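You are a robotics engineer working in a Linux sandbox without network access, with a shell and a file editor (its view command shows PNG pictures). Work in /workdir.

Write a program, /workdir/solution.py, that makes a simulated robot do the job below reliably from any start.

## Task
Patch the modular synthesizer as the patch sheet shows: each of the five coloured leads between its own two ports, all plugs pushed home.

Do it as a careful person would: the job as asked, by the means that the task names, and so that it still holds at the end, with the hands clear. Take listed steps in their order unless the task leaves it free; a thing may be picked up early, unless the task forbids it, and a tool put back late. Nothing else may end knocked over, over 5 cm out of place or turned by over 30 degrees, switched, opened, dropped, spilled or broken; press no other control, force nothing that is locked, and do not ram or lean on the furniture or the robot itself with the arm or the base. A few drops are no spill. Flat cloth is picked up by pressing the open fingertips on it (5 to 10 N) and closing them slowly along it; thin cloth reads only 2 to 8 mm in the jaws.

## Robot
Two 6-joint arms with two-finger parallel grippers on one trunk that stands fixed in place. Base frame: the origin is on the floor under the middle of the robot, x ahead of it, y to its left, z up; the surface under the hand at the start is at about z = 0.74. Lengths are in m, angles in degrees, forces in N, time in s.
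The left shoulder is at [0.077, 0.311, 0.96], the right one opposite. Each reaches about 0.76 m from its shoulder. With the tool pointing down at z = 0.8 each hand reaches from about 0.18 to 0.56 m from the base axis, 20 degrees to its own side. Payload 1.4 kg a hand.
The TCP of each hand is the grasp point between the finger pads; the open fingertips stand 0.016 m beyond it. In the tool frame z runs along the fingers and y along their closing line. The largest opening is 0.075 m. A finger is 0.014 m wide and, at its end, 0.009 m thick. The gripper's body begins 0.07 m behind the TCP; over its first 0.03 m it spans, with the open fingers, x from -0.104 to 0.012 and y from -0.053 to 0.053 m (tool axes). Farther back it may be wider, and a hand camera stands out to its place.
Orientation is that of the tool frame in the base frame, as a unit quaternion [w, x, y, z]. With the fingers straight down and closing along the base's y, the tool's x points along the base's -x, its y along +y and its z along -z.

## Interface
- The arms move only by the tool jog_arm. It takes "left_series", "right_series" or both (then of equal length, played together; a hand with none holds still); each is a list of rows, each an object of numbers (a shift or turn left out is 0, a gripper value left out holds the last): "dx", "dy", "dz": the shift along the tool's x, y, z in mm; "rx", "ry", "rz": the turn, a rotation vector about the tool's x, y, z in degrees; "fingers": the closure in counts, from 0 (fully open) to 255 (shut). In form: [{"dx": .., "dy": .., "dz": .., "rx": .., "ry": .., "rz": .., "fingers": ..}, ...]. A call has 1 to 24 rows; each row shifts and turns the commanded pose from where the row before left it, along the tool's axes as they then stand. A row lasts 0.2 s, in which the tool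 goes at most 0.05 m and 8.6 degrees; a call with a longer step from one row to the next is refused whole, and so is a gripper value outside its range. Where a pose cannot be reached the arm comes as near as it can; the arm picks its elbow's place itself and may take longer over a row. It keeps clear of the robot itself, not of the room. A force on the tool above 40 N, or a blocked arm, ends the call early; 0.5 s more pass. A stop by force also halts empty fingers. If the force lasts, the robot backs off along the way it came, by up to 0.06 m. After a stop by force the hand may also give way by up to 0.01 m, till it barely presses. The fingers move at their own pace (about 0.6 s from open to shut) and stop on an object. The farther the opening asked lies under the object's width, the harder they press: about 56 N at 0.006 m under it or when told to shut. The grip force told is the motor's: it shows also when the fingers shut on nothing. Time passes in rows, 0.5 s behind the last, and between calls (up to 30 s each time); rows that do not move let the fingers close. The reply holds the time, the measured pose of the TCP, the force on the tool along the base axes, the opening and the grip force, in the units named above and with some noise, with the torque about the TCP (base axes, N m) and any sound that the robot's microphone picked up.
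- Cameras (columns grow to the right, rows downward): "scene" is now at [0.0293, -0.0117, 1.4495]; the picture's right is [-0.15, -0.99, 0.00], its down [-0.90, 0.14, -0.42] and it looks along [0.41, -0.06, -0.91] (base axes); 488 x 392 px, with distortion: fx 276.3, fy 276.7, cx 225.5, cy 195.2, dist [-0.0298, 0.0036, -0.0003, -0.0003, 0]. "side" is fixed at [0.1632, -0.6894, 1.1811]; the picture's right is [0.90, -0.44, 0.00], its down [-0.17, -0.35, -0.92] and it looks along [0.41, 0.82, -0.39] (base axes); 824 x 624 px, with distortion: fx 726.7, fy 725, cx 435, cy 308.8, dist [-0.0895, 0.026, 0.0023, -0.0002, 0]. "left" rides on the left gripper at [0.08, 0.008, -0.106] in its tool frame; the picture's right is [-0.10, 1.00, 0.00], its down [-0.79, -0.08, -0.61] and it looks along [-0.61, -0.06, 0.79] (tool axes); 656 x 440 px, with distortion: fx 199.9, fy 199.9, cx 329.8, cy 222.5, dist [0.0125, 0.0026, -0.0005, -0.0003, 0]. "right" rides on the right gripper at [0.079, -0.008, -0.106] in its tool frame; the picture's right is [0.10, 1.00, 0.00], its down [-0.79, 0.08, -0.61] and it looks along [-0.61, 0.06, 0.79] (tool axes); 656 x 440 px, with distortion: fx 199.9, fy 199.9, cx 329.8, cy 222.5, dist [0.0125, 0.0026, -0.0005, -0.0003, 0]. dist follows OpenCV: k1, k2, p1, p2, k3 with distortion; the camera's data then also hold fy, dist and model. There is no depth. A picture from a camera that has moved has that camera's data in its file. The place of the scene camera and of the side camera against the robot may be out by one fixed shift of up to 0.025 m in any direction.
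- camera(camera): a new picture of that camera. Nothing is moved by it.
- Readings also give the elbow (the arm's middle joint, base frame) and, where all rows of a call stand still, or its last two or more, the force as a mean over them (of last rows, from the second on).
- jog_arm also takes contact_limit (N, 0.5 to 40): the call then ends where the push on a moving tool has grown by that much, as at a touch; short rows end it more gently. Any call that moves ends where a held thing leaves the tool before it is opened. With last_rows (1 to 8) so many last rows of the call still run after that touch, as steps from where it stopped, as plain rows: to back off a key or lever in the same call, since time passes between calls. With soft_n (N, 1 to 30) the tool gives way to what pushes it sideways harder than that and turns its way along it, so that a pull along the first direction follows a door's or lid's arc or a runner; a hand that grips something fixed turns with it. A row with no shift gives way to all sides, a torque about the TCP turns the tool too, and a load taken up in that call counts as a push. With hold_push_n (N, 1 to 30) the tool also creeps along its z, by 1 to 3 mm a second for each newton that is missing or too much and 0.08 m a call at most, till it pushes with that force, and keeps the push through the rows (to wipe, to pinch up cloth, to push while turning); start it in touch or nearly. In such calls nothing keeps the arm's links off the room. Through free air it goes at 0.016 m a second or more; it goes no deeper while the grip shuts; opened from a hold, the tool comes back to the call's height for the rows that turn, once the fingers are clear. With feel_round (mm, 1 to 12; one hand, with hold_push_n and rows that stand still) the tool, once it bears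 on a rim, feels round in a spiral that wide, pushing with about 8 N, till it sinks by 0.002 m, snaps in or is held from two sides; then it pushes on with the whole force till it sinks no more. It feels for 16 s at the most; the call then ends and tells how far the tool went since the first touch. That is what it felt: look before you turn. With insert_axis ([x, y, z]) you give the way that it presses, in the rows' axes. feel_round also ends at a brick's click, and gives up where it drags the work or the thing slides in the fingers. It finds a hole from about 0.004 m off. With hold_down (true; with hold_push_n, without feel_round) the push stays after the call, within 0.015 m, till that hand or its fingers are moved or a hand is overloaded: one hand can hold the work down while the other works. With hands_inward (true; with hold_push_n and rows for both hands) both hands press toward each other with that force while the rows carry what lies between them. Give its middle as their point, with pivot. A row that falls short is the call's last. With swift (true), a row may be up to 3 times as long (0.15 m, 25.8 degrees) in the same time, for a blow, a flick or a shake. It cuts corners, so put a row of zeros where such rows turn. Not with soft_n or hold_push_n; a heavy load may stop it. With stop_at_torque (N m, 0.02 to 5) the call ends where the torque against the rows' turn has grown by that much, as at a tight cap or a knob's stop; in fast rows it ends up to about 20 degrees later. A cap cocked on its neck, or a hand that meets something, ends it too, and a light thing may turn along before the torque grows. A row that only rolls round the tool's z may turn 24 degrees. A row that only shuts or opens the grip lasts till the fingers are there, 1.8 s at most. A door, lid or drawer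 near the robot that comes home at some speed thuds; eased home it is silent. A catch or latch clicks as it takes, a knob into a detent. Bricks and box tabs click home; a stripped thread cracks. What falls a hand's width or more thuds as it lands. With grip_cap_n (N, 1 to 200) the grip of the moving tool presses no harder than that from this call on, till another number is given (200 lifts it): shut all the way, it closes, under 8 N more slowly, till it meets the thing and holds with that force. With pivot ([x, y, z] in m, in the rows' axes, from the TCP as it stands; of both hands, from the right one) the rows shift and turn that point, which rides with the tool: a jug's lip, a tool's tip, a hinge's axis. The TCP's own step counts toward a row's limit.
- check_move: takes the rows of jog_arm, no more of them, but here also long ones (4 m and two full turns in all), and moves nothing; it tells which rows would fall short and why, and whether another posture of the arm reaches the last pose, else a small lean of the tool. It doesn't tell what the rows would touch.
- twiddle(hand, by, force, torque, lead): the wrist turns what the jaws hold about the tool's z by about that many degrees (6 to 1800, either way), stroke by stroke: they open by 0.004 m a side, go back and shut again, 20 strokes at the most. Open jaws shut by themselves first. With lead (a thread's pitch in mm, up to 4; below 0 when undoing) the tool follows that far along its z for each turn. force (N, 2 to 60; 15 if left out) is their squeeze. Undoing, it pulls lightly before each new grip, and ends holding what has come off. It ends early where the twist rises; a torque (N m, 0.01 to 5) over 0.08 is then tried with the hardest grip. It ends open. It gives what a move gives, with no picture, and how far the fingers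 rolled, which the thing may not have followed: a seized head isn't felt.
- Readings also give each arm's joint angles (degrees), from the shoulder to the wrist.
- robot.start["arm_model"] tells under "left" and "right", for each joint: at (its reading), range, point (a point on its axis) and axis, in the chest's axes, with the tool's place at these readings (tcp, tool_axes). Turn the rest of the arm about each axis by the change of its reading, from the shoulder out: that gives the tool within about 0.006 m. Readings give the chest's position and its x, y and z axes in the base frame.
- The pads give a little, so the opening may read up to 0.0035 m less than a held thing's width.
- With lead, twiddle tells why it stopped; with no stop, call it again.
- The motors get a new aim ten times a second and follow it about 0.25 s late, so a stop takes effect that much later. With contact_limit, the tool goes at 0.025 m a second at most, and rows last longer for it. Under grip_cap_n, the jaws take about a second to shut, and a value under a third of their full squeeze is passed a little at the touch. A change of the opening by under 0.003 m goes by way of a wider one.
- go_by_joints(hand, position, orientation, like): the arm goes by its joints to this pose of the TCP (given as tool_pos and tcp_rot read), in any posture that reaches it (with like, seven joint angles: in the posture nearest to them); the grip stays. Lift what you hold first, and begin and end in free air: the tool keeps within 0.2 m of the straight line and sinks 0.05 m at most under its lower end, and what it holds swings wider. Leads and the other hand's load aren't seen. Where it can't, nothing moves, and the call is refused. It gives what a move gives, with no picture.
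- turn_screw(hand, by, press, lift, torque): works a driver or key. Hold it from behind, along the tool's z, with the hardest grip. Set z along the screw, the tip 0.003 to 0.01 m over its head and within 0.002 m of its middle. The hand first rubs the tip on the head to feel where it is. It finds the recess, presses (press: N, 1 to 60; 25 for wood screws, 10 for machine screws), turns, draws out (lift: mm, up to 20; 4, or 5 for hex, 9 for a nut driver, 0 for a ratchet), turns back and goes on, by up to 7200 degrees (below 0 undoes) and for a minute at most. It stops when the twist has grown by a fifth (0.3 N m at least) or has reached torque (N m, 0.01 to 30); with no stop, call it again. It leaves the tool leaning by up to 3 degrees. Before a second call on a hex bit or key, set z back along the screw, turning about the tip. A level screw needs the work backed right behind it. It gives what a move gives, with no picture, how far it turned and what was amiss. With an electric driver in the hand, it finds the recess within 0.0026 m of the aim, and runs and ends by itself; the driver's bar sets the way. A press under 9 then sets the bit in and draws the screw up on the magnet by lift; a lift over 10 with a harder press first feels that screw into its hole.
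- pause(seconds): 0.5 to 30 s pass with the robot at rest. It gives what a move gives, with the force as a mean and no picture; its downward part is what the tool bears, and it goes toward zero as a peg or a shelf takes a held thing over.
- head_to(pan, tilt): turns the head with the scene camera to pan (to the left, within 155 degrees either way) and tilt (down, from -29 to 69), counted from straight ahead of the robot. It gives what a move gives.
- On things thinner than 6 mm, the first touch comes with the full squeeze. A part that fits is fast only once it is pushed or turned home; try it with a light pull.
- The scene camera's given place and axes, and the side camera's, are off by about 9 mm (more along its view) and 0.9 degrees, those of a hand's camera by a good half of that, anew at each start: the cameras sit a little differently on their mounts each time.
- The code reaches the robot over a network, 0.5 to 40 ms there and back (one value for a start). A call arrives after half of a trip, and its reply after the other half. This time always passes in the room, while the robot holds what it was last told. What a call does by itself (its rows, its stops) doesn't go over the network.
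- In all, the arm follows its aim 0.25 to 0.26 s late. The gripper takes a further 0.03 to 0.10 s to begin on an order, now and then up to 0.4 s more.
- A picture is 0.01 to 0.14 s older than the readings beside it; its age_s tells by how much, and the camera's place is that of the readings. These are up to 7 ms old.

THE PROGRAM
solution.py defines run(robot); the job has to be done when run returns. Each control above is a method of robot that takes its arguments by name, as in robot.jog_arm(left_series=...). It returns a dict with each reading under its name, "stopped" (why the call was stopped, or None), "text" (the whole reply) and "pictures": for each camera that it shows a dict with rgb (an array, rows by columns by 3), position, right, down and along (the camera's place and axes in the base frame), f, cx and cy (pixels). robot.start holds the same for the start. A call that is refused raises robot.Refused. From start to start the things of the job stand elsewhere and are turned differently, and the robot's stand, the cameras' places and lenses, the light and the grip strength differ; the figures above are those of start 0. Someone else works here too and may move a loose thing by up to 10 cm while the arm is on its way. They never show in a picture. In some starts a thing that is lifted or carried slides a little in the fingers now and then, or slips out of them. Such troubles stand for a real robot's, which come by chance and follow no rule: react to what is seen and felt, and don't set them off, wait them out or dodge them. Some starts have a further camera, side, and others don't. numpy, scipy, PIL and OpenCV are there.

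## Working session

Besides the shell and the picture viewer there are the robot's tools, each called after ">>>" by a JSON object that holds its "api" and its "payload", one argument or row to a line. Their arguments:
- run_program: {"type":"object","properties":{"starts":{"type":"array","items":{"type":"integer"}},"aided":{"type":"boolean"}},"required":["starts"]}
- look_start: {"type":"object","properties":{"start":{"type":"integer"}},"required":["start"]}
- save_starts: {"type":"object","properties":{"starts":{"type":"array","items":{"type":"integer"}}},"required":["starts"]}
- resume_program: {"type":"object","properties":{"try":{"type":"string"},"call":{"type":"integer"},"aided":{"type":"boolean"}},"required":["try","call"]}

Start 0 reads:
time: 0.0
left_tool_pos: [0.263, 0.4578, 1.0114]
left_tcp_rot: [0.002, -0.001, 1.0, 0.006]
left_force: [0.1, -0.4, 0.6]
left_moment: [0.0, -0.02, 0.01]
left_width: 0.075
left_grasp_force: 0.0
left_joint angles: [-32.3, 4.4, 0.0, 92.8, 82.3, 90.5, -32.3]
left_elbow: [0.0961, 0.321, 1.2253]
right_tool_pos: [0.3131, -0.1158, 0.9773]
right_tcp_rot: [0.002, -0.001, 1.0, 0.005]
right_force: [-0.2, 0.8, -0.5]
right_moment: [0.03, 0.0, 0.01]
right_width: 0.075
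right_grasp_force: 0.1
right_joint angles: [31.6, 16.6, 0.0, 86.1, 76.8, 89.6, 31.5]
right_elbow: [0.1404, -0.2506, 1.2138]
chest position: [-0.0001, -0.0001, 0.9601]
chest axes: [[1.0, 0.0, 0.0], [0.0, 1.0, 0.0], [0.0, 0.0, 1.0]]
head pan, tilt: [-8.9, 65.2]
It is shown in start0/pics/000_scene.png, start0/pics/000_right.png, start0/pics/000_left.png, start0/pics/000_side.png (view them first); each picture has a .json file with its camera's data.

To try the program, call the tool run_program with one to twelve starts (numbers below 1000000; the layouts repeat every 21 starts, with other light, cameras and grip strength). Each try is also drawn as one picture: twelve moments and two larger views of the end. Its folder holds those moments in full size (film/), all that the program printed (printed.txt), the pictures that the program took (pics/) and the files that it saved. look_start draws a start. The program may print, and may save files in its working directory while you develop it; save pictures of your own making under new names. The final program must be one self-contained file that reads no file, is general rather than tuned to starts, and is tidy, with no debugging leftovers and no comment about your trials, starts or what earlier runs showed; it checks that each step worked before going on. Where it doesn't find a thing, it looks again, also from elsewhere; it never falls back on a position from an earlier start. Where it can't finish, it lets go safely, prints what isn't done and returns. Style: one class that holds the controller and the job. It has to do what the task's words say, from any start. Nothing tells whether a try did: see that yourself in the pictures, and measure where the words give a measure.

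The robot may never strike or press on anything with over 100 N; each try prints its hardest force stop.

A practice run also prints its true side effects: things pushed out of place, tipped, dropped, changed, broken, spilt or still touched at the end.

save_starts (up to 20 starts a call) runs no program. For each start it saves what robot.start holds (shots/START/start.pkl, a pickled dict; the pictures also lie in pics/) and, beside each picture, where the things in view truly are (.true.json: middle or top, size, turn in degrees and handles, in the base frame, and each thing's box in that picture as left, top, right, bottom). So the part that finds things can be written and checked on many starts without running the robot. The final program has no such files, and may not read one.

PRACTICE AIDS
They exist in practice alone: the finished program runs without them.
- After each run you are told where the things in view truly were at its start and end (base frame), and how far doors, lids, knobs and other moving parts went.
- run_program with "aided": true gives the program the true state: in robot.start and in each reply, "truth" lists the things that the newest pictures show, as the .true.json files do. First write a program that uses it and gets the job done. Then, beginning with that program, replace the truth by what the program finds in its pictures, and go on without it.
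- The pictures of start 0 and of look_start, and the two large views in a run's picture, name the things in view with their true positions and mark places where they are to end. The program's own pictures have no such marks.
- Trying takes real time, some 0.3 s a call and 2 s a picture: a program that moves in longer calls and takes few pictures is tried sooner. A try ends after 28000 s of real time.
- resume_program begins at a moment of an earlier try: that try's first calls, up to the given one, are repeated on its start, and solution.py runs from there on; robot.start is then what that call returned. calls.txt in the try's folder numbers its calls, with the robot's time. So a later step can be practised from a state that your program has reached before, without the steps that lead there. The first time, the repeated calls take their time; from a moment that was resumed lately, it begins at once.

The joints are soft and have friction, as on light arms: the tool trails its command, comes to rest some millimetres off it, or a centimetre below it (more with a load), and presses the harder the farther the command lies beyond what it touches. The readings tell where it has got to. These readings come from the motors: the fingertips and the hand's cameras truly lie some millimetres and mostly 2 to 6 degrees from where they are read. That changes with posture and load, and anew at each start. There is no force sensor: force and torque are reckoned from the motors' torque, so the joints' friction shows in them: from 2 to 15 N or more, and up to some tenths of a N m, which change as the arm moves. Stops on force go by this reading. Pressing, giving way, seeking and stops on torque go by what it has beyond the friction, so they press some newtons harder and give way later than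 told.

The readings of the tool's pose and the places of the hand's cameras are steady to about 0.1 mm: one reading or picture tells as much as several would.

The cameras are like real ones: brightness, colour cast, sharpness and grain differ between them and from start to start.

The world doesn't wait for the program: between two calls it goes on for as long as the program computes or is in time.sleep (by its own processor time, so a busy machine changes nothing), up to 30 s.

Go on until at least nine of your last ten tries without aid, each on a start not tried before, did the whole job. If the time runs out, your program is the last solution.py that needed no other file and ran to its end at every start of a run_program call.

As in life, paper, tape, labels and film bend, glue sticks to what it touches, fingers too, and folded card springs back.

```bash
cd /workdir; ls -laR . | head -50; cat start0/pics/*.json; nproc; free -g; python3 -V; python3 -c "import cv2, scipy, numpy; print(cv2.__version__, scipy.__version__, numpy.__version__)"
```

```text
.:
total 16
drwxr-xr-x  4 agent agent 4096 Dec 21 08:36 .
drwxr-xr-x 22 root  root  4096 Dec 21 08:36 ..
drwxr-xr-x  2 agent agent 4096 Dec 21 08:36 pics
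drwxr-xr-x  3 agent agent 4096 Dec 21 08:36 start0

./pics:
total 8
drwxr-xr-x 2 agent agent 4096 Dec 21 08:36 .
drwxr-xr-x 4 agent agent 4096 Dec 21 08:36 ..

./start0:
total 12
drwxr-xr-x 3 agent agent 4096 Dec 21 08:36 .
drwxr-xr-x 4 agent agent 4096 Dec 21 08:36 ..
drwxr-xr-x 2 agent agent 4096 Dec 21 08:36 pics

./start0/pics:
total 1732
drwxr-xr-x 2 agent agent   4096 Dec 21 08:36 .
drwxr-xr-x 3 agent agent   4096 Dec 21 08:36 ..
-rw-r--r-- 1 agent agent    278 Jan  1  1970 000_left.json
-rw-r--r-- 1 agent agent 395912 Jan  1  1970 000_left.png
-rw-r--r-- 1 agent agent    277 Jan  1  1970 000_right.json
-rw-r--r-- 1 agent agent 386464 Jan  1  1970 000_right.png
-rw-r--r-- 1 agent agent    276 Jan  1  1970 000_scene.json
-rw-r--r-- 1 agent agent 270185 Jan  1  1970 000_scene.png
-rw-r--r-- 1 agent agent    276 Jan  1  1970 000_side.json
-rw-r--r-- 1 agent agent 691030 Jan  1  1970 000_side.png
{"position": [0.1825, 0.4639, 1.1179], "right": [0.0972, 0.9952, 0.0157], "down": [0.7858, -0.0863, 0.6124], "along": [0.6108, -0.0472, -0.7904], "f": 199.9, "cx": 329.8, "cy": 222.5, "fy": 199.9, "dist": [0.0125, 0.0026, -0.0005, -0.0003, 0], "model": "radial", "age_s": 0.034}{"position": [0.232, -0.1259, 1.0835], "right": [-0.0983, 0.9951, 0.0132], "down": [0.7857, 0.0695, 0.6146], "along": [0.6107, 0.0708, -0.7888], "f": 199.9, "cx": 329.8, "cy": 222.5, "fy": 199.9, "dist": [0.0125, 0.0026, -0.0005, -0.0003, 0], "model": "radial", "age_s": 0.024}{"position": [0.0293, -0.0117, 1.4495], "right": [-0.1544, -0.988, 0.0], "down": [-0.8971, 0.1402, -0.419], "along": [0.414, -0.0647, -0.908], "f": 276.3, "cx": 225.5, "cy": 195.2, "fy": 276.7, "dist": [-0.0298, 0.0036, -0.0003, -0.0003, 0], "model": "radial", "age_s": 0.036}{"position": [0.1632, -0.6894, 1.1811], "right": [0.8974,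 -0.4413, 0.0], "down": [-0.1741, -0.354, -0.9189], "along": [0.4055, 0.8246, -0.3945], "f": 726.7, "cx": 435.0, "cy": 308.8, "fy": 725.0, "dist": [-0.0895, 0.026, 0.0023, -0.0002, 0], "model": "radial", "age_s": 0.056}2
               total        used        free      shared  buff/cache   available
Mem:               3           0           3           0           0           3
Swap:              0           0           0
Python 3.13.15
4.12.0 1.16.1 2.3.5
```

View /workdir/start0/pics/000_scene.png

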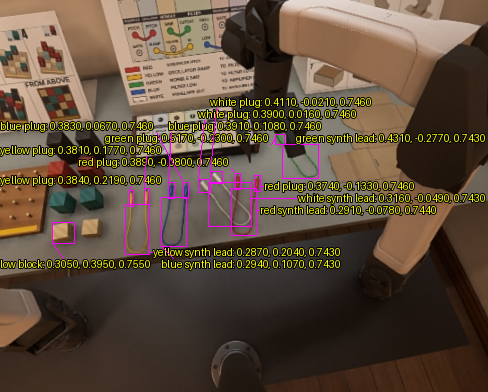

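View /workdir/start0/pics/000_right.png

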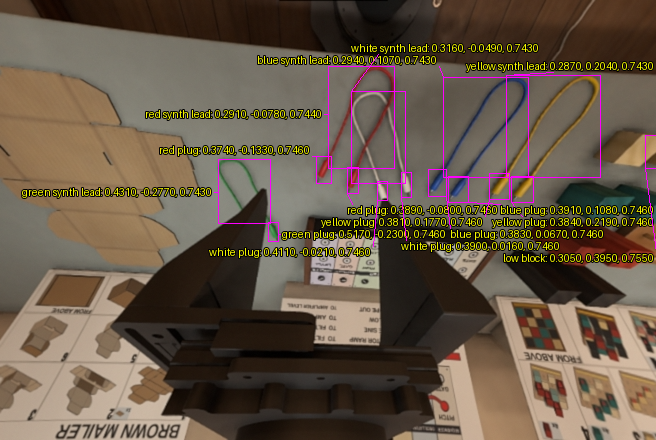

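View /workdir/start0/pics/000_left.png

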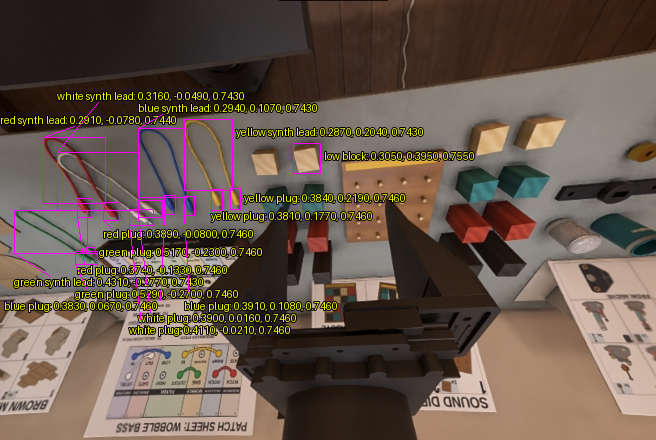

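View /workdir/start0/pics/000_side.png

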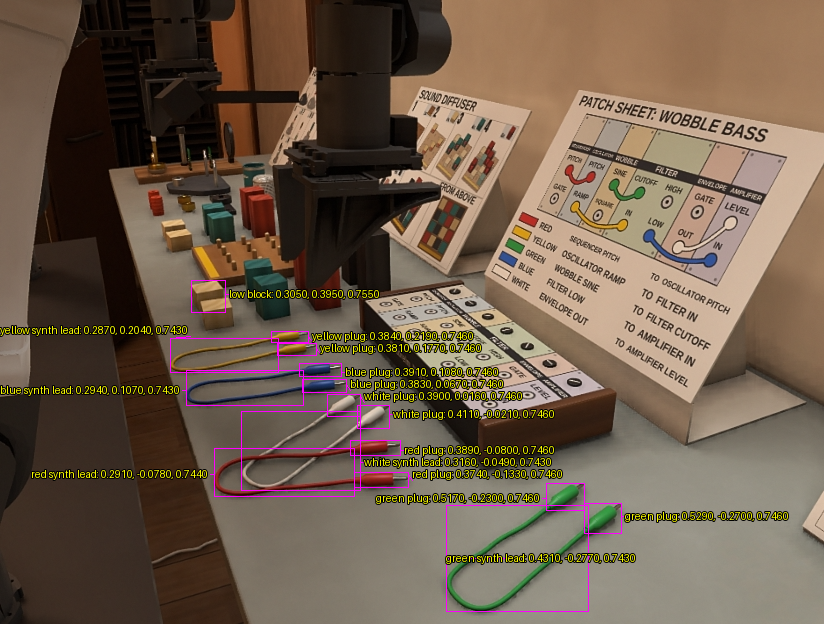

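>>> {"api": "save_starts", "payload": {
  "starts": [0,1,2,3,4,5,6,7,8,9,10,11,12,13,14,15,16,17,18,19]
}}

```text
shots/0: start.pkl, pics/000_scene.true.json, pics/000_right.true.json, pics/000_left.true.json, pics/000_side.true.json
shots/1: start.pkl, pics/000_scene.true.json, pics/000_right.true.json, pics/000_left.true.json, pics/000_side.true.json
shots/2: start.pkl, pics/000_scene.true.json, pics/000_right.true.json, pics/000_left.true.json, pics/000_side.true.json
shots/3: start.pkl, pics/000_scene.true.json, pics/000_right.true.json, pics/000_left.true.json, pics/000_side.true.json
shots/4: start.pkl, pics/000_scene.true.json, pics/000_right.true.json, pics/000_left.true.json, pics/000_side.true.json
shots/5: start.pkl, pics/000_scene.true.json, pics/000_right.true.json, pics/000_left.true.json, pics/000_side.true.json
shots/6: start.pkl, pics/000_scene.true.json, pics/000_right.true.json, pics/000_left.true.json, pics/000_side.true.json
shots/7: start.pkl, pics/000_scene.true.json, pics/000_right.true.json, pics/000_left.true.json, pics/000_side.true.json
shots/8: start.pkl, pics/000_scene.true.json, pics/000_right.true.json, pics/000_left.true.json, pics/000_side.true.json
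shots/9: start.pkl, pics/000_scene.true.json, pics/000_right.true.json, pics/000_left.true.json, pics/000_side.true.json
shots/10: start.pkl, pics/000_scene.true.json, pics/000_right.true.json, pics/000_left.true.json, pics/000_side.true.json
shots/11: start.pkl, pics/000_scene.true.json, pics/000_right.true.json, pics/000_left.true.json, pics/000_side.true.json
shots/12: start.pkl, pics/000_scene.true.json, pics/000_right.true.json, pics/000_left.true.json, pics/000_side.true.json
shots/13: start.pkl, pics/000_scene.true.json, pics/000_right.true.json, pics/000_left.true.json, pics/000_side.true.json
shots/14: start.pkl, pics/000_scene.true.json, pics/000_right.true.json, pics/000_left.true.json, pics/000_side.true.json
shots/15: start.pkl, pics/000_scene.true.json, pics/000_right.true.json, pics/000_left.true.json, pics/000_side.true.json
shots/16: start.pkl, pics/000_scene.true.json, pics/000_right.true.json, pics/000_left.true.json, pics/000_side.true.json
shots/17: start.pkl, pics/000_scene.true.json, pics/000_right.true.json, pics/000_left.true.json, pics/000_side.true.json
shots/18: start.pkl, pics/000_scene.true.json, pics/000_right.true.json, pics/000_left.true.json, pics/000_side.true.json
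shots/19: start.pkl, pics/000_scene.true.json, pics/000_right.true.json, pics/000_left.true.json, pics/000_side.true.json
```

```bash
cd /workdir; ls shots/0 shots/0/pics; cat shots/0/pics/000_side.true.json; echo; cat shots/0/pics/000_scene.true.json; echo; python3 -c "
import pickle, numpy as np
d=pickle.load(open('shots/0/start.pkl','rb'))
for k,v in d.items():
    if k=='pictures':
        for c,p in v.items(): print(c,{a:(b.shape if hasattr(b,'shape') and b.ndim>1 else b) for a,b in p.items()})
    else: print(k,repr(v))
"
```

```text
shots/0:
pics
start.pkl

shots/0/pics:
000_left.json
000_left.png
000_left.true.json
000_right.json
000_right.png
000_right.true.json
000_scene.json
000_scene.png
000_scene.true.json
000_side.json
000_side.png
000_side.true.json
{"time_s": 0.0, "things": [{"name": "red synth lead", "centre": [0.291, -0.078, 0.744], "corners": [[0.243, -0.047, 0.744], [0.233, -0.078, 0.742], [0.352, -0.124, 0.745], [0.366, -0.076, 0.747]], "top_z": 0.747, "box": [214, 448, 354, 496]}, {"name": "red plug", "centre": [0.389, -0.08, 0.746], "size": [0.011, 0.011, 0.051], "yaw": -101.0, "tilt": 88, "foot_top_z": [0.739, 0.753], "box": [350, 440, 400, 455]}, {"name": "red plug", "centre": [0.374, -0.133, 0.746], "size": [0.011, 0.011, 0.051], "yaw": -112.0, "tilt": 90, "foot_top_z": [0.74, 0.751], "box": [354, 472, 408, 487]}, {"name": "yellow synth lead", "centre": [0.287, 0.204, 0.743], "corners": [[0.237, 0.227, 0.742], [0.231, 0.191, 0.742], [0.358, 0.179, 0.745], [0.36, 0.221, 0.745]], "top_z": 0.745, "box": [170, 338, 278, 372]}, {"name": "yellow plug", "centre": [0.384, 0.219, 0.746], "size": [0.011, 0.011, 0.051], "yaw": -94.0, "tilt": 90, "foot_top_z": [0.74, 0.751], "box": [271, 331, 308, 342]}, {"name": "yellow plug", "centre": [0.381, 0.177, 0.746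], "size": [0.011, 0.011, 0.051], "yaw": -94.0, "tilt": 90, "foot_top_z": [0.74, 0.751], "box": [277, 343, 316, 355]}, {"name": "green synth lead", "centre": [0.431, -0.277, 0.743], "corners": [[0.495, -0.236, 0.745], [0.373, -0.276, 0.742], [0.382, -0.312, 0.742], [0.507, -0.277, 0.745]], "top_z": 0.745, "box": [446, 505, 588, 611]}, {"name": "green plug", "centre": [0.517, -0.23, 0.746], "size": [0.011, 0.011, 0.051], "yaw": -74.0, "tilt": 90, "foot_top_z": [0.74, 0.751], "box": [546, 483, 584, 510]}, {"name": "green plug", "centre": [0.529, -0.27, 0.746], "size": [0.011, 0.011, 0.051], "yaw": -74.0, "tilt": 90, "foot_top_z": [0.74, 0.751], "box": [584, 503, 621, 533]}, {"name": "blue synth lead", "centre": [0.294, 0.107, 0.743], "corners": [[0.242, 0.136, 0.742], [0.236, 0.101, 0.742], [0.36, 0.072, 0.745], [0.368, 0.113, 0.745]], "top_z": 0.745, "box": [186, 370, 303, 405]}, {"name": "blue plug", "centre": [0.391, 0.108, 0.746], "size": [0.011, 0.011, 0.051], "yaw": -101.0, "tilt": 90, "foot_top_z": [0.74, 0.751], "box": [299, 363, 341, 376]}, {"name": "blue plug", "centre": [0.383, 0.067, 0.746], "size": [0.011, 0.011, 0.051], "yaw": -101.0, "tilt": 90, "foot_top_z": [0.74, 0.751], "box": [302, 379, 346, 392]}, {"name": "white synth lead", "centre": [0.316, -0.049, 0.743], "corners": [[0.369, 0.005, 0.745], [0.259, -0.06, 0.742], [0.276, -0.094, 0.742], [0.39, -0.032, 0.745]], "top_z": 0.745, "box": [241, 411, 360, 490]}, {"name": "white plug", "centre": [0.39, 0.016, 0.746], "size": [0.011, 0.011, 0.051], "yaw": -62.0, "tilt": 90, "foot_top_z": [0.74, 0.751], "box": [327, 394, 360, 416]}, {"name": "white plug", "centre": [0.411, -0.021, 0.746], "size": [0.011, 0.011, 0.051], "yaw": -61.0, "tilt": 90, "foot_top_z": [0.74, 0.751], "box": [357, 405, 389, 428]}, {"name":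 "low block", "centre": [0.305, 0.395, 0.755], "size": [0.04, 0.04, 0.03], "yaw": -86.0, "tilt": 0, "foot_top_z": [0.74, 0.77], "box": [191, 280, 225, 312]}]}
{"time_s": 0.0, "things": [{"name": "red synth lead", "centre": [0.291, -0.078, 0.744], "corners": [[0.243, -0.047, 0.744], [0.233, -0.078, 0.742], [0.352, -0.124, 0.745], [0.366, -0.076, 0.747]], "top_z": 0.747, "box": [231, 188, 256, 235]}, {"name": "red plug", "centre": [0.389, -0.08, 0.746], "size": [0.011, 0.011, 0.051], "yaw": -101.0, "tilt": 88, "foot_top_z": [0.739, 0.753], "box": [235, 173, 240, 189]}, {"name": "red plug", "centre": [0.374, -0.133, 0.746], "size": [0.011, 0.011, 0.051], "yaw": -112.0, "tilt": 90, "foot_top_z": [0.74, 0.751], "box": [254, 175, 260, 191]}, {"name": "yellow synth lead", "centre": [0.287, 0.204, 0.743], "corners": [[0.237, 0.227, 0.742], [0.231, 0.191, 0.742], [0.358, 0.179, 0.745], [0.36, 0.221, 0.745]], "top_z": 0.745, "box": [125, 204, 149, 254]}, {"name": "yellow plug", "centre": [0.384, 0.219, 0.746], "size": [0.011, 0.011, 0.051], "yaw": -94.0, "tilt": 90, "foot_top_z": [0.74, 0.751], "box": [129, 190, 133, 206]}, {"name": "yellow plug", "centre": [0.381, 0.177, 0.746], "size": [0.011, 0.011, 0.051], "yaw": -94.0, "tilt": 90, "foot_top_z": [0.74, 0.751], "box": [144, 188, 149, 204]}, {"name": "green synth lead", "centre": [0.431, -0.277, 0.743], "corners": [[0.495, -0.236, 0.745], [0.373, -0.276, 0.742], [0.382, -0.312, 0.742], [0.507, -0.277, 0.745]], "top_z": 0.745, "box": [282, 144, 318, 178]}, {"name": "green plug", "centre": [0.517, -0.23, 0.746], "size": [0.011, 0.011, 0.051], "yaw": -74.0, "tilt": 90, "foot_top_z": [0.74, 0.751], "box": [275, 134, 284, 144]}, {"name": "green plug", "centre": [0.529, -0.27, 0.746], "size": [0.011, 0.011, 0.051], "yaw": -74.0, "tilt":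 90, "foot_top_z": [0.74, 0.751]}, {"name": "blue synth lead", "centre": [0.294, 0.107, 0.743], "corners": [[0.242, 0.136, 0.742], [0.236, 0.101, 0.742], [0.36, 0.072, 0.745], [0.368, 0.113, 0.745]], "top_z": 0.745, "box": [161, 197, 186, 246]}, {"name": "blue plug", "centre": [0.391, 0.108, 0.746], "size": [0.011, 0.011, 0.051], "yaw": -101.0, "tilt": 90, "foot_top_z": [0.74, 0.751], "box": [168, 182, 174, 198]}, {"name": "blue plug", "centre": [0.383, 0.067, 0.746], "size": [0.011, 0.011, 0.051], "yaw": -101.0, "tilt": 90, "foot_top_z": [0.74, 0.751], "box": [183, 182, 188, 198]}, {"name": "white synth lead", "centre": [0.316, -0.049, 0.743], "corners": [[0.369, 0.005, 0.745], [0.259, -0.06, 0.742], [0.276, -0.094, 0.742], [0.39, -0.032, 0.745]], "top_z": 0.745, "box": [208, 182, 251, 226]}, {"name": "white plug", "centre": [0.39, 0.016, 0.746], "size": [0.011, 0.011, 0.051], "yaw": -62.0, "tilt": 90, "foot_top_z": [0.74, 0.751], "box": [198, 179, 210, 192]}, {"name": "white plug", "centre": [0.411, -0.021, 0.746], "size": [0.011, 0.011, 0.051], "yaw": -61.0, "tilt": 90, "foot_top_z": [0.74, 0.751], "box": [210, 171, 222, 183]}, {"name": "low block", "centre": [0.305, 0.395, 0.755], "size": [0.04, 0.04, 0.03], "yaw": -86.0, "tilt": 0, "foot_top_z": [0.74, 0.77], "box": [52, 222, 74, 243]}]}
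stopped None
text 'time: 0.0\nleft_tool_pos: [0.263, 0.4578, 1.0114]\nleft_tcp_rot: [0.002, -0.001, 1.0, 0.006]\nleft_force: [0.1, -0.4, 0.6]\nleft_moment: [0.0, -0.02, 0.01]\nleft_width: 0.075\nleft_grasp_force: 0.0\nleft_joint angles: [-32.3, 4.4, 0.0, 92.8, 82.3, 90.5, -32.3]\nleft_elbow: [0.0961, 0.321, 1.2253]\nright_tool_pos: [0.3131, -0.1158, 0.9773]\nright_tcp_rot: [0.002, -0.001, 1.0, 0.005]\nright_force: [-0.2, 0.8, -0.5]\nright_moment: [0.03, 0.0, 0.01]\nright_width: 0.075\nright_grasp_force: 0.1\nright_joint angles: [31.6, 16.6, 0.0, 86.1, 76.8, 89.6, 31.5]\nright_elbow: [0.1404, -0.2506, 1.2138]\nchest position: [-0.0001, -0.0001, 0.9601]\nchest axes: [[1.0, 0.0, 0.0], [0.0, 1.0, 0.0], [0.0, 0.0, 1.0]]\nhead pan, tilt: [-8.9, 65.2]'
time 0.0
left_tool_pos [0.263, 0.4578, 1.0114]
left_tcp_rot [0.002, -0.001, 1.0, 0.006]
left_force [0.1, -0.4, 0.6]
left_moment [0.0, -0.02, 0.01]
left_width 0.075
left_grasp_force 0.0
left_joint angles [-32.3, 4.4, 0.0, 92.8, 82.3, 90.5, -32.3]
left_elbow [0.0961, 0.321, 1.2253]
right_tool_pos [0.3131, -0.1158, 0.9773]
right_tcp_rot [0.002, -0.001, 1.0, 0.005]
right_force [-0.2, 0.8, -0.5]
right_moment [0.03, 0.0, 0.01]
right_width 0.075
right_grasp_force 0.1
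right_joint angles [31.6, 16.6, 0.0, 86.1, 76.8, 89.6, 31.5]
right_elbow [0.1404, -0.2506, 1.2138]
chest position [-0.0001, -0.0001, 0.9601]
chest axes [[1.0, 0.0, 0.0], [0.0, 1.0, 0.0], [0.0, 0.0, 1.0]]
head pan, tilt [-8.9, 65.2]
scene {'position': array([ 0.0293, -0.0117,  1.4495]), 'right': array([-0.1544, -0.988 ,  0.    ]), 'down': array([-0.8971,  0.1402, -0.419 ]), 'along': array([ 0.414 , -0.0647, -0.908 ]), 'f': 276.3, 'cx': 225.5, 'cy': 195.2, 'fy': 276.7, 'dist': array([-0.0298,  0.0036, -0.0003, -0.0003,  0.    ]), 'model': 'radial', 'age_s': 0.036, 'rgb': (392, 488, 3)}
right {'position': array([ 0.232 , -0.1259,  1.0835]), 'right': array([-0.0983,  0.9951,  0.0132]), 'down': array([0.7857, 0.0695, 0.6146]), 'along': array([ 0.6107,  0.0708, -0.7888]), 'f': 199.9, 'cx': 329.8, 'cy': 222.5, 'fy': 199.9, 'dist': array([ 0.0125,  0.0026, -0.0005, -0.0003,  0.    ]), 'model': 'radial', 'age_s': 0.024, 'rgb': (440, 656, 3)}
left {'position': array([0.1825, 0.4639, 1.1179]), 'right': array([0.0972, 0.9952, 0.0157]), 'down': array([ 0.7858, -0.0863,  0.6124]), 'along': array([ 0.6108, -0.0472, -0.7904]), 'f': 199.9, 'cx': 329.8, 'cy': 222.5, 'fy': 199.9, 'dist': array([ 0.0125,  0.0026, -0.0005, -0.0003,  0.    ]), 'model': 'radial', 'age_s': 0.034, 'rgb': (440, 656, 3)}
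side {'position': array([ 0.1632, -0.6894,  1.1811]), 'right': array([ 0.8974, -0.4413,  0.    ]), 'down': array([-0.1741, -0.354 , -0.9189]), 'along': array([ 0.4055,  0.8246, -0.3945]), 'f': 726.7, 'cx': 435.0, 'cy': 308.8, 'fy': 725.0, 'dist': array([-0.0895,  0.026 ,  0.0023, -0.0002,  0.    ]), 'model': 'radial', 'age_s': 0.056, 'rgb': (624, 824, 3)}
arm_model {'left': {'at': [-32.32, 4.44, 0.0, 92.77, 82.26, 90.54, -32.26], 'range': [[-148.0, 173.0], [-88.0, 118.0], [0.0, 0.0], [2.0, 175.0], [-88.0, 88.0], [2.0, 178.0], [-118.0, 118.0]], 'point': [[0.06, 0.3, -0.0409], [0.0769, 0.3107, 0.0], [0.0769, 0.3107, 0.0], [0.0942, 0.3216, 0.2632], [0.3059, 0.4556, 0.292], [0.3399, 0.4771, 0.2183], [0.3066, 0.4564, 0.1827]], 'axis': [[0.0, 0.0, -1.0], [-0.5347, 0.8451, 0.0], [0.0, 0.0, 0.0], [-0.5347, 0.8451, 0.0], [-0.5347, 0.8451, 0.0], [0.845, 0.5347, 0.0092], [-0.0027, -0.0129, 0.9999]], 'slides': [False, False, False, False, False, False, False], 'tcp': [0.263, 0.4581, 0.0516], 'tool_axes': [[-1.0, -0.0012, -0.0027], [-0.0012, 0.9999, 0.0129], [0.0027, 0.0129, -0.9999]]}, 'right': {'at': [31.61, 16.61, 0.0, 86.09, 76.83, 89.58, 31.51], 'range': [[-148.0, 173.0], [-88.0, 118.0], [0.0, 0.0], [2.0, 175.0], [-88.0, 88.0], [2.0, 178.0], [-118.0, 118.0]], 'point': [[0.06, -0.3, -0.0409], [0.077, -0.2895, 0.0], [0.077, -0.2895, 0.0], [0.1413, -0.2499, 0.253], [0.3561, -0.1177, 0.2577], [0.3902, -0.0967, 0.184], [0.3567, -0.1171, 0.1484]], 'axis': [[0.0, 0.0, 1.0], [-0.5242, 0.8516, 0.0], [0.0, 0.0, 0.0], [-0.5242, 0.8516, 0.0], [-0.5242, 0.8516, 0.0], [-0.8516, -0.5242, -0.0082], [0.0032, 0.0104, -0.9999]], 'slides': [False, False, False, False, False, False, False], 'tcp': [0.3131, -0.1158, 0.0172], 'tool_axes': [[-1.0, -0.0018, -0.0032], [-0.0018, 0.9999, 0.0104], [0.0032,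 0.0104, -0.9999]]}}
```

>>> {"api": "save_starts", "payload": {
  "starts": [20]
}}

```text
shots/20: start.pkl, pics/000_scene.true.json, pics/000_right.true.json, pics/000_left.true.json, pics/000_side.true.json
```

```bash
cd /workdir; mkdir -p v tools; cat > tools/mont.py <<'E'
import sys, cv2, numpy as np
def mont(ims, cols, scale=1.0, labels=None):
    ims=[cv2.resize(i,None,fx=scale,fy=scale,interpolation=cv2.INTER_CUBIC if scale>1 else cv2.INTER_AREA) if scale!=1 else i.copy() for i in ims]
    h=max(i.shape[0] for i in ims); w=max(i.shape[1] for i in ims)
    rows=(len(ims)+cols-1)//cols
    out=np.zeros((rows*h,cols*w,3),np.uint8)
    for k,i in enumerate(ims):
        if labels: cv2.putText(i,str(labels[k]),(5,18),0,0.6,(0,255,255),2)
        out[k//cols*h:k//cols*h+i.shape[0],k%cols*w:k%cols*w+i.shape[1]]=i
    return out
if __name__=='__main__':
    out,cols,scale=sys.argv[1],int(sys.argv[2]),float(sys.argv[3])
    fs=sys.argv[4:]
    cv2.imwrite(out,mont([cv2.imread(f) for f in fs],cols,scale,[f.split('/')[-1][:-4] if 'shots' not in f else f.split('/')[1] for f in fs]))
E
python3 - <<'E'
import pickle, numpy as np, json
for s in range(21):
    d=pickle.load(open(f'shots/{s}/start.pkl','rb'))
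    print(s, d['left_tool_pos'], d['right_tool_pos'], d['chest position'], d['head pan, tilt'], {c:(p['rgb'].shape[:2],p['f']) for c,p in d['pictures'].items()})
E
python3 tools/mont.py v/a.png 3 0.8 shots/{0,1,2,3,4,5,6,7,8}/pics/000_side.png
```

```text
0 [0.263, 0.4578, 1.0114] [0.3131, -0.1158, 0.9773] [-0.0001, -0.0001, 0.9601] [-8.9, 65.2] {'scene': ((392, 488), 276.3), 'right': ((440, 656), 199.9), 'left': ((440, 656), 199.9), 'side': ((624, 824), 726.7)}
1 [0.2944, 0.1571, 0.9772] [0.3144, -0.1107, 0.9769] [0.0003, -0.0001, 0.9599] [4.2, 62.1] {'scene': ((392, 488), 270.4), 'right': ((440, 656), 199.9), 'left': ((440, 656), 199.9), 'side': ((624, 824), 711.2)}
2 [0.3023, 0.1416, 1.0052] [0.2968, -0.1513, 1.0276] [-0.0001, -0.0, 0.96] [-8.4, 64.1] {'scene': ((392, 488), 255.6), 'right': ((440, 656), 199.9), 'left': ((440, 656), 199.9), 'side': ((624, 824), 783.3)}
3 [0.2863, 0.1719, 1.0103] [0.2927, -0.4112, 0.9748] [0.0001, -0.0001, 0.96] [26.0, 62.1] {'scene': ((392, 488), 268.4), 'right': ((440, 656), 199.9), 'left': ((440, 656), 199.9), 'side': ((624, 824), 723.5)}
4 [0.3141, 0.1108, 0.9769] [0.2998, -0.144, 0.9766] [-0.0, -0.0, 0.96] [-7.6, 62.5] {'scene': ((392, 488), 254.8), 'right': ((440, 656), 199.9), 'left': ((440, 656), 199.9), 'side': ((624, 824), 784.7)}
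5 [0.312, 0.1156, 0.9773] [0.2949, -0.154, 1.0219] [-0.0, -0.0, 0.9601] [-4.5, 61.5] {'scene': ((392, 488), 284.8), 'right': ((440, 656), 199.9), 'left': ((440, 656), 199.9), 'side': ((624, 824), 753.8)}
6 [0.2827, 0.4275, 0.9759] [0.2954, -0.156, 1.0141] [0.0001, 0.0001, 0.9599] [-10.1, 63.5] {'scene': ((392, 488), 277.5), 'right': ((440, 656), 199.9), 'left': ((440, 656), 199.9), 'side': ((624, 824), 720.5)}
7 [0.2878, 0.4261, 0.974] [0.33, -0.2166, 0.9769] [-0.0001, 0.0001, 0.9601] [-21.0, 67.8] {'scene': ((392, 488), 220.6), 'right': ((440, 656), 199.9), 'left': ((440, 656), 199.9), 'side': ((624, 824), 714.2)}
8 [0.2703, 0.0447, 0.9776] [0.316, -0.2362, 1.0232] [-0.0, 0.0001, 0.96] [-3.7, 61.8] {'scene': ((392, 488), 247.3), 'right': ((440, 656), 199.9), 'left': ((440, 656), 199.9), 'side': ((624, 824), 799.8)}
9 [0.2687, 0.4537, 1.0145] [0.2941, -0.1578, 0.9773] [0.0002, 0.0, 0.9601] [-14.8, 55.2] {'scene': ((392, 488), 227.4), 'right': ((440, 656), 199.9), 'left': ((440, 656), 199.9), 'side': ((624, 824), 735.2)}
10 [0.2848, 0.4264, 0.9744] [0.293, -0.1601, 0.9771] [-0.0001, -0.0001, 0.96] [-5.0, 62.3] {'scene': ((392, 488), 216.4), 'right': ((440, 656), 199.9), 'left': ((440, 656), 199.9), 'side': ((624, 824), 728.0)}
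11 [0.3087, 0.1277, 0.9765] [0.313, -0.1164, 0.9966] [0.0, -0.0001, 0.9599] [3.3, 60.5] {'scene': ((392, 488), 242.0), 'right': ((440, 656), 199.9), 'left': ((440, 656), 199.9), 'side': ((624, 824), 806.2)}
12 [0.3191, 0.0996, 0.977] [0.2537, -0.0987, 1.0149] [0.0, 0.0, 0.96] [0.8, 61.7] {'scene': ((392, 488), 222.0), 'right': ((440, 656), 199.9), 'left': ((440, 656), 199.9), 'side': ((624, 824), 806.2)}
13 [0.273, 0.018, 0.9777] [0.2921, -0.2644, 1.023] [0.0, 0.0, 0.96] [-4.7, 61.7] {'scene': ((392, 488), 259.6), 'right': ((440, 656), 199.9), 'left': ((440, 656), 199.9), 'side': ((624, 824), 725.9)}
14 [0.3019, 0.1424, 0.9768] [0.3081, -0.1289, 0.9767] [-0.0, 0.0002, 0.96] [-1.5, 62.7] {'scene': ((392, 488), 270.2), 'right': ((440, 656), 199.9), 'left': ((440, 656), 199.9), 'side': ((624, 824), 736.2)}
15 [0.2978, 0.153, 0.9769] [0.3421, -0.198, 0.9766] [-0.0001, 0.0, 0.96] [-9.9, 63.6] {'scene': ((392, 488), 263.0), 'right': ((440, 656), 199.9), 'left': ((440, 656), 199.9), 'side': ((624, 824), 806.2)}
16 [0.2965, 0.155, 0.9768] [0.302, -0.1476, 1.0033] [0.0, -0.0002, 0.9601] [-3.9, 62.2] {'scene': ((392, 488), 286.1), 'right': ((440, 656), 199.9), 'left': ((440, 656), 199.9), 'side': ((624, 824), 761.2)}
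17 [0.3149, 0.1106, 0.9769] [0.2577, -0.4669, 0.975] [-0.0001, -0.0001, 0.9599] [-4.9, 63.0] {'scene': ((392, 488), 262.1), 'right': ((440, 656), 199.9), 'left': ((440, 656), 199.9), 'side': ((624, 824), 772.5)}
18 [0.3175, 0.1018, 0.9773] [0.3109, -0.1219, 0.9771] [0.0001, 0.0, 0.96] [1.1, 61.9] {'scene': ((392, 488), 246.0), 'right': ((440, 656), 199.9), 'left': ((440, 656), 199.9), 'side': ((624, 824), 733.1)}
19 [0.3, 0.3989, 0.9754] [0.3325, -0.3246, 1.0021] [-0.0001, 0.0002, 0.96] [-19.6, 61.8] {'scene': ((392, 488), 264.9), 'right': ((440, 656), 199.9), 'left': ((440, 656), 199.9), 'side': ((624, 824), 715.5)}
20 [0.312, 0.2446, 0.977] [0.2952, -0.4059, 0.9743] [0.0, 0.0002, 0.9599] [-7.5, 63.0] {'scene': ((392, 488), 262.1), 'right': ((440, 656), 199.9), 'left': ((440, 656), 199.9), 'side': ((624, 824), 782.4)}
```

View /workdir/v/a.png

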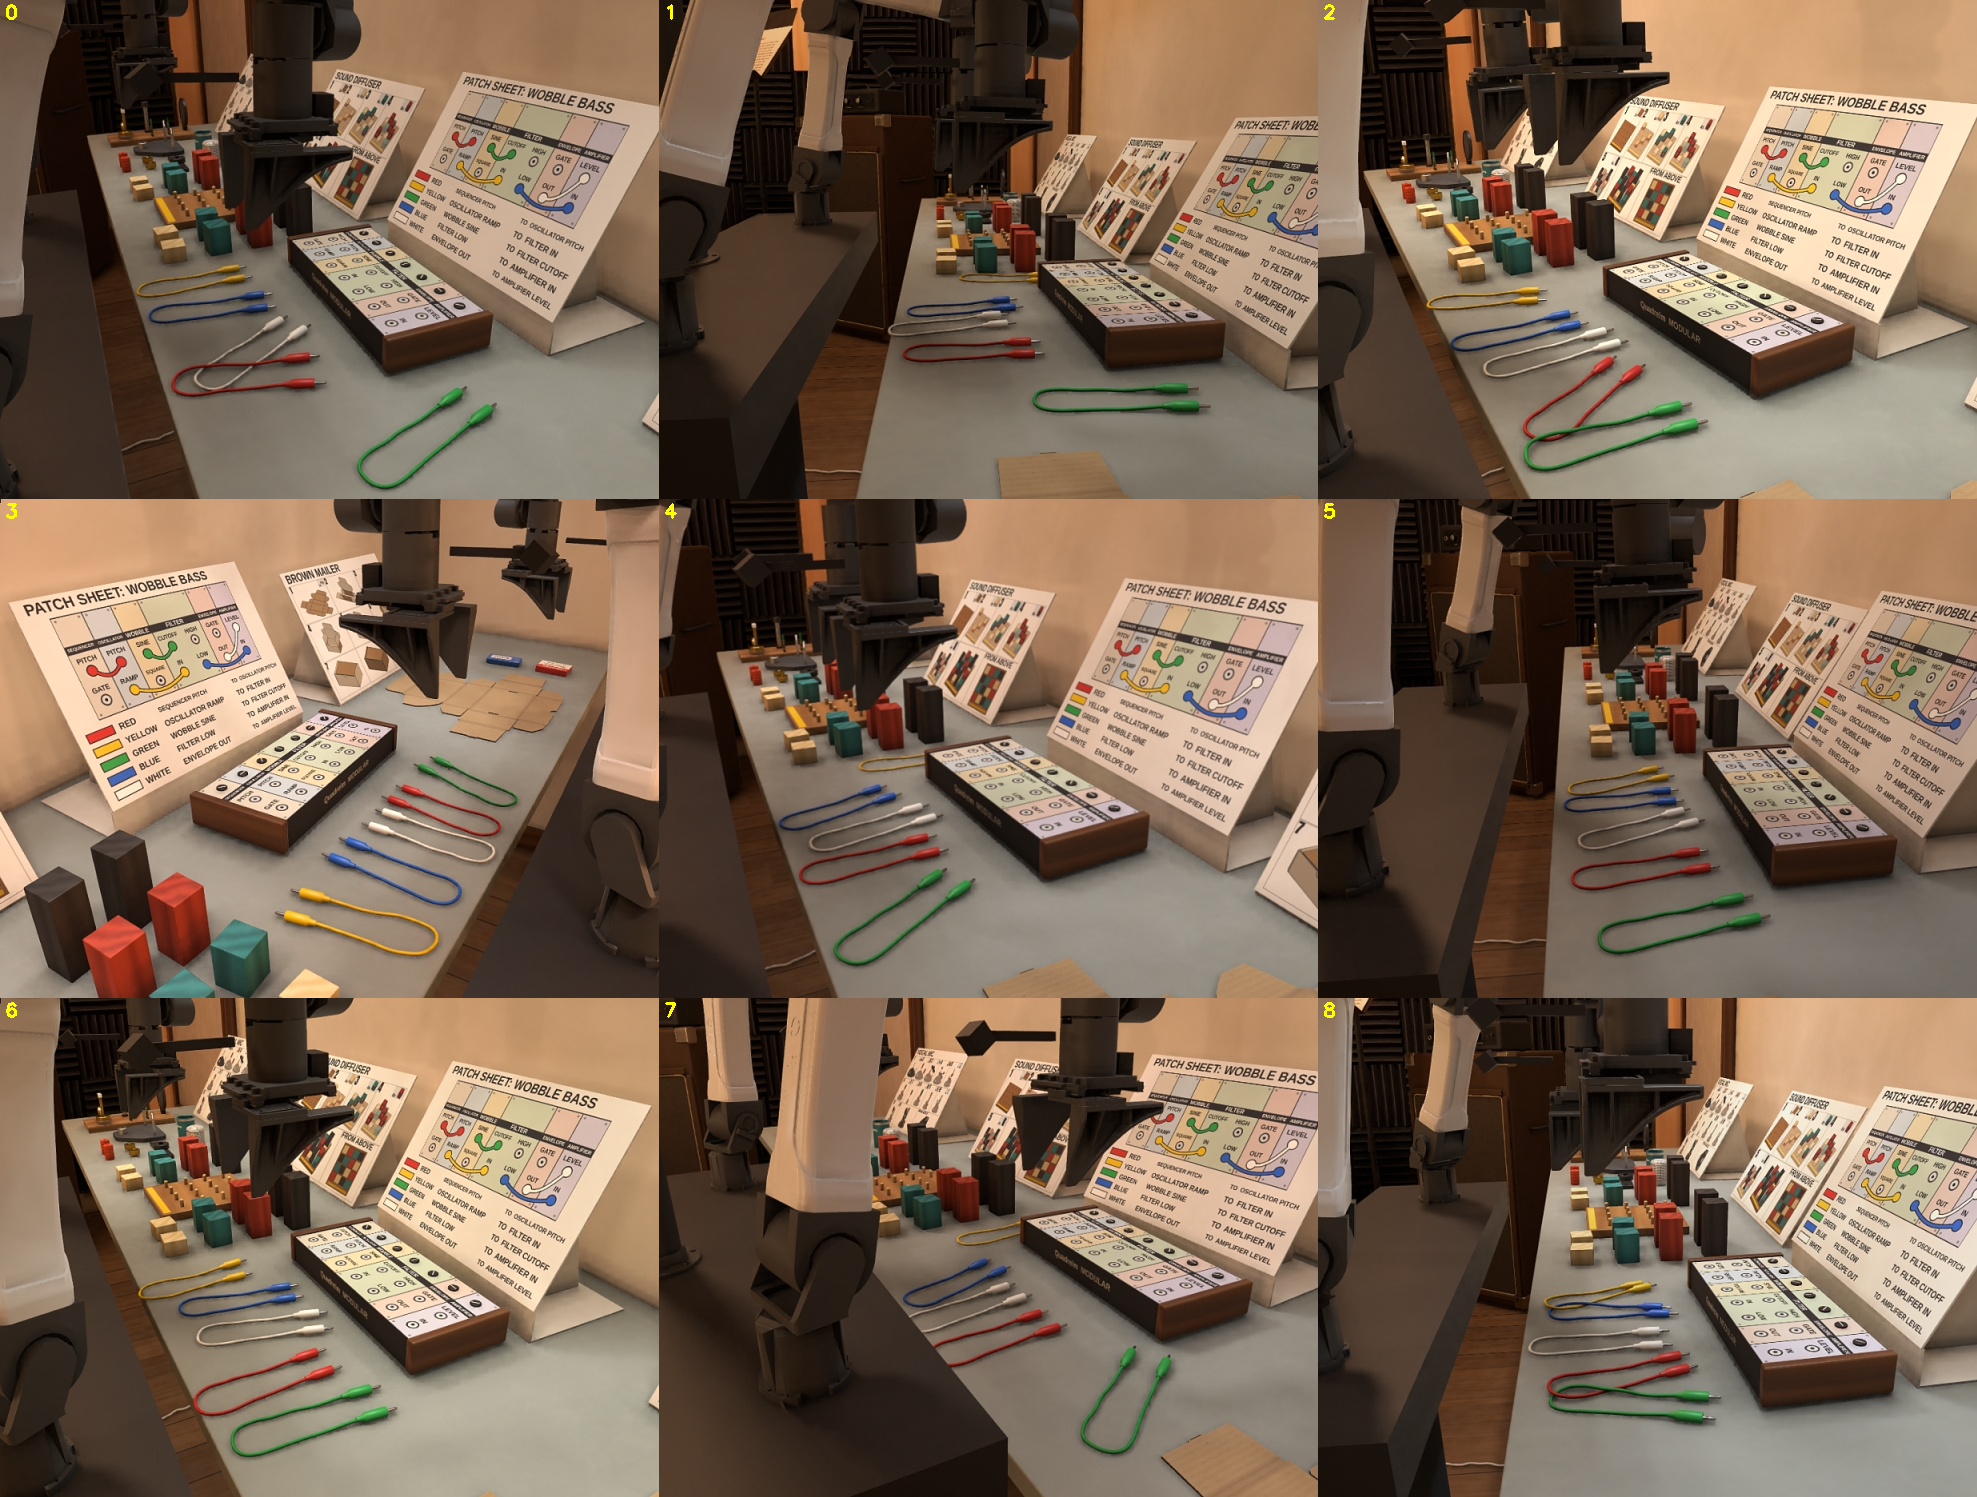

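```bash
cd /workdir; python3 tools/mont.py v/a.png 4 0.6 shots/{9,10,11,12,13,14,15,16,17,18,19,20}/pics/000_side.png; python3 - <<'E'
import json,glob
names=set()
for s in range(21):
    T={}
    for f in glob.glob(f'shots/{s}/pics/*.true.json'):
        for t in json.load(open(f))['things']:
            T[(t['name'],tuple(t['centre']))]=t
            names.add(t['name'])
    print(s, ' | '.join(f"{n[0][0]} {n[1][0]:.3f} {n[1][1]:.3f} {t['yaw']+90:.0f}" for n,t in sorted(T.items(),key=lambda x:-x[0][1][1]) if 'plug' in n[0]))
print(names)
E
```

```text
0 y 0.384 0.219 -4 | y 0.381 0.177 -4 | b 0.391 0.108 -11 | b 0.383 0.067 -11 | w 0.390 0.016 28 | w 0.411 -0.021 29 | r 0.389 -0.080 -11 | r 0.374 -0.133 -22 | g 0.517 -0.230 16 | g 0.529 -0.270 16
1 y 0.488 0.304 -13 | y 0.479 0.263 -13 | b 0.395 0.149 6 | b 0.399 0.108 6 | w 0.371 0.073 8 | w 0.377 0.031 8 | r 0.400 -0.043 -3 | r 0.398 -0.085 -3 | g 0.551 -0.203 -8 | g 0.545 -0.245 -8
2 y 0.372 0.197 -20 | y 0.357 0.158 -20 | b 0.380 0.083 -1 | b 0.379 0.041 -1 | w 0.401 0.003 2 | w 0.402 -0.039 2 | r 0.373 -0.084 31 | r 0.394 -0.120 30 | g 0.394 -0.208 -5 | g 0.391 -0.245 -6
3 y 0.387 0.323 11 | y 0.395 0.282 11 | b 0.402 0.207 -1 | b 0.401 0.165 -1 | w 0.393 0.115 1 | w 0.393 0.073 1 | r 0.402 0.037 -5 | r 0.399 -0.005 -5 | g 0.406 -0.082 -17 | g 0.393 -0.122 -17
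4 y 0.541 0.229 -10 | y 0.534 0.188 -10 | b 0.375 0.119 15 | b 0.386 0.079 15 | w 0.409 0.024 7 | w 0.414 -0.018 7 | r 0.383 -0.069 -1 | r 0.383 -0.111 -1 | g 0.365 -0.167 29 | g 0.385 -0.204 29
5 y 0.386 0.208 18 | y 0.398 0.168 18 | b 0.394 0.112 3 | b 0.396 0.070 3 | w 0.401 0.030 19 | w 0.415 -0.010 19 | r 0.400 -0.094 7 | r 0.405 -0.136 7 | g 0.428 -0.207 10 | g 0.435 -0.248 10
6 y 0.377 0.163 7 | y 0.368 0.115 0 | b 0.417 0.048 -13 | b 0.410 0.013 -13 | w 0.421 -0.042 -18 | w 0.408 -0.082 -18 | r 0.375 -0.129 0 | r 0.375 -0.171 0 | g 0.397 -0.224 -7 | g 0.392 -0.266 -7
7 y 0.555 0.181 0 | y 0.555 0.139 0 | b 0.387 0.051 17 | b 0.399 0.010 17 | w 0.374 -0.040 5 | w 0.378 -0.082 5 | r 0.372 -0.132 1 | r 0.373 -0.174 1 | g 0.419 -0.270 32 | g 0.441 -0.306 32
8 y 0.386 0.127 13 | y 0.398 0.113 23 | b 0.406 0.034 -15 | b 0.413 0.009 -7 | w 0.391 -0.047 -2 | w 0.389 -0.089 -2 | r 0.408 -0.123 14 | r 0.412 -0.158 18 | g 0.423 -0.219 -14 | g 0.409 -0.258 -18
9 y 0.521 0.245 -15 | y 0.510 0.204 -15 | b 0.357 0.086 16 | b 0.369 0.045 16 | w 0.447 0.035 -7 | w 0.442 -0.007 -7 | r 0.374 -0.065 1 | r 0.375 -0.107 1 | g 0.448 -0.226 -12 | g 0.439 -0.267 -12
10 y 0.375 0.150 -21 | y 0.360 0.111 -21 | b 0.384 0.040 -10 | b 0.377 -0.001 -10 | w 0.385 -0.038 -5 | w 0.382 -0.080 -5 | r 0.381 -0.141 11 | r 0.388 -0.183 11 | g 0.460 -0.282 25 | g 0.477 -0.321 25
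11 y 0.488 0.236 28 | y 0.507 0.199 28 | b 0.413 0.124 4 | b 0.416 0.082 4 | w 0.380 0.029 17 | w 0.392 -0.011 17 | r 0.384 -0.076 28 | r 0.401 -0.108 27 | g 0.422 -0.197 -8 | g 0.416 -0.237 -9
12 y 0.468 0.251 18 | y 0.481 0.211 18 | b 0.402 0.115 -3 | b 0.400 0.073 -3 | w 0.391 0.008 11 | w 0.399 -0.033 11 | g 0.318 -0.054 7 | r 0.411 -0.093 2 | g 0.323 -0.096 7 | r 0.413 -0.135 2
13 y 0.532 0.139 2 | y 0.534 0.097 2 | b 0.392 -0.012 8 | b 0.398 -0.053 8 | w 0.418 -0.086 3 | w 0.420 -0.128 3 | r 0.428 -0.163 2 | r 0.430 -0.205 2 | g 0.411 -0.270 -4 | g 0.409 -0.312 -4
14 y 0.444 0.215 6 | y 0.449 0.174 6 | b 0.352 0.036 -8 | w 0.416 0.003 5 | b 0.345 -0.010 -12 | w 0.405 -0.035 9 | r 0.387 -0.081 -19 | r 0.395 -0.119 -14 | g 0.369 -0.158 9 | g 0.376 -0.199 9
15 y 0.368 0.181 21 | y 0.383 0.142 21 | b 0.369 0.088 19 | b 0.383 0.049 19 | w 0.421 0.003 9 | w 0.428 -0.037 9 | r 0.387 -0.083 -63 | g 0.330 -0.107 2 | r 0.399 -0.122 3 | g 0.330 -0.149 0
16 y 0.398 0.216 -20 | y 0.384 0.176 -20 | b 0.385 0.108 24 | b 0.397 0.087 30 | w 0.388 0.005 -18 | w 0.381 -0.035 -17 | r 0.408 -0.077 12 | r 0.417 -0.118 12 | g 0.515 -0.224 11 | g 0.523 -0.265 11
17 y 0.521 0.213 -36 | b 0.396 0.093 1 | b 0.387 0.043 -6 | w 0.363 0.017 -34 | w 0.366 -0.013 -22 | r 0.384 -0.071 22 | r 0.400 -0.110 22 | g 0.483 -0.247 -27 | g 0.464 -0.284 -27
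18 y 0.408 0.181 13 | y 0.417 0.140 13 | b 0.399 0.087 24 | b 0.403 0.052 30 | w 0.386 -0.005 -1 | w 0.395 -0.038 4 | r 0.410 -0.072 9 | r 0.416 -0.113 6 | g 0.403 -0.166 -18 | g 0.393 -0.205 -17
19 y 0.427 0.078 2 | y 0.429 0.036 2 | b 0.434 -0.011 12 | b 0.443 -0.052 11 | w 0.425 -0.092 3 | w 0.412 -0.133 4 | r 0.396 -0.170 -17 | r 0.400 -0.208 -14 | g 0.524 -0.322 8 | g 0.530 -0.364 8
20 y 0.429 0.294 13 | y 0.438 0.253 13 | b 0.387 0.217 3 | b 0.390 0.175 3 | w 0.387 0.116 3 | w 0.384 0.088 9 | r 0.397 0.034 -10 | r 0.398 -0.004 -11 | g 0.542 -0.141 -19 | g 0.528 -0.180 -19
{'red synth lead', 'white plug', 'brown mailer front wall', 'green synth lead', 'yellow plug', 'red plug', 'short block', 'yellow synth lead', 'blue plug', 'white synth lead', 'green plug', 'brown mailer left front ear', 'blue synth lead', 'low block'}
```

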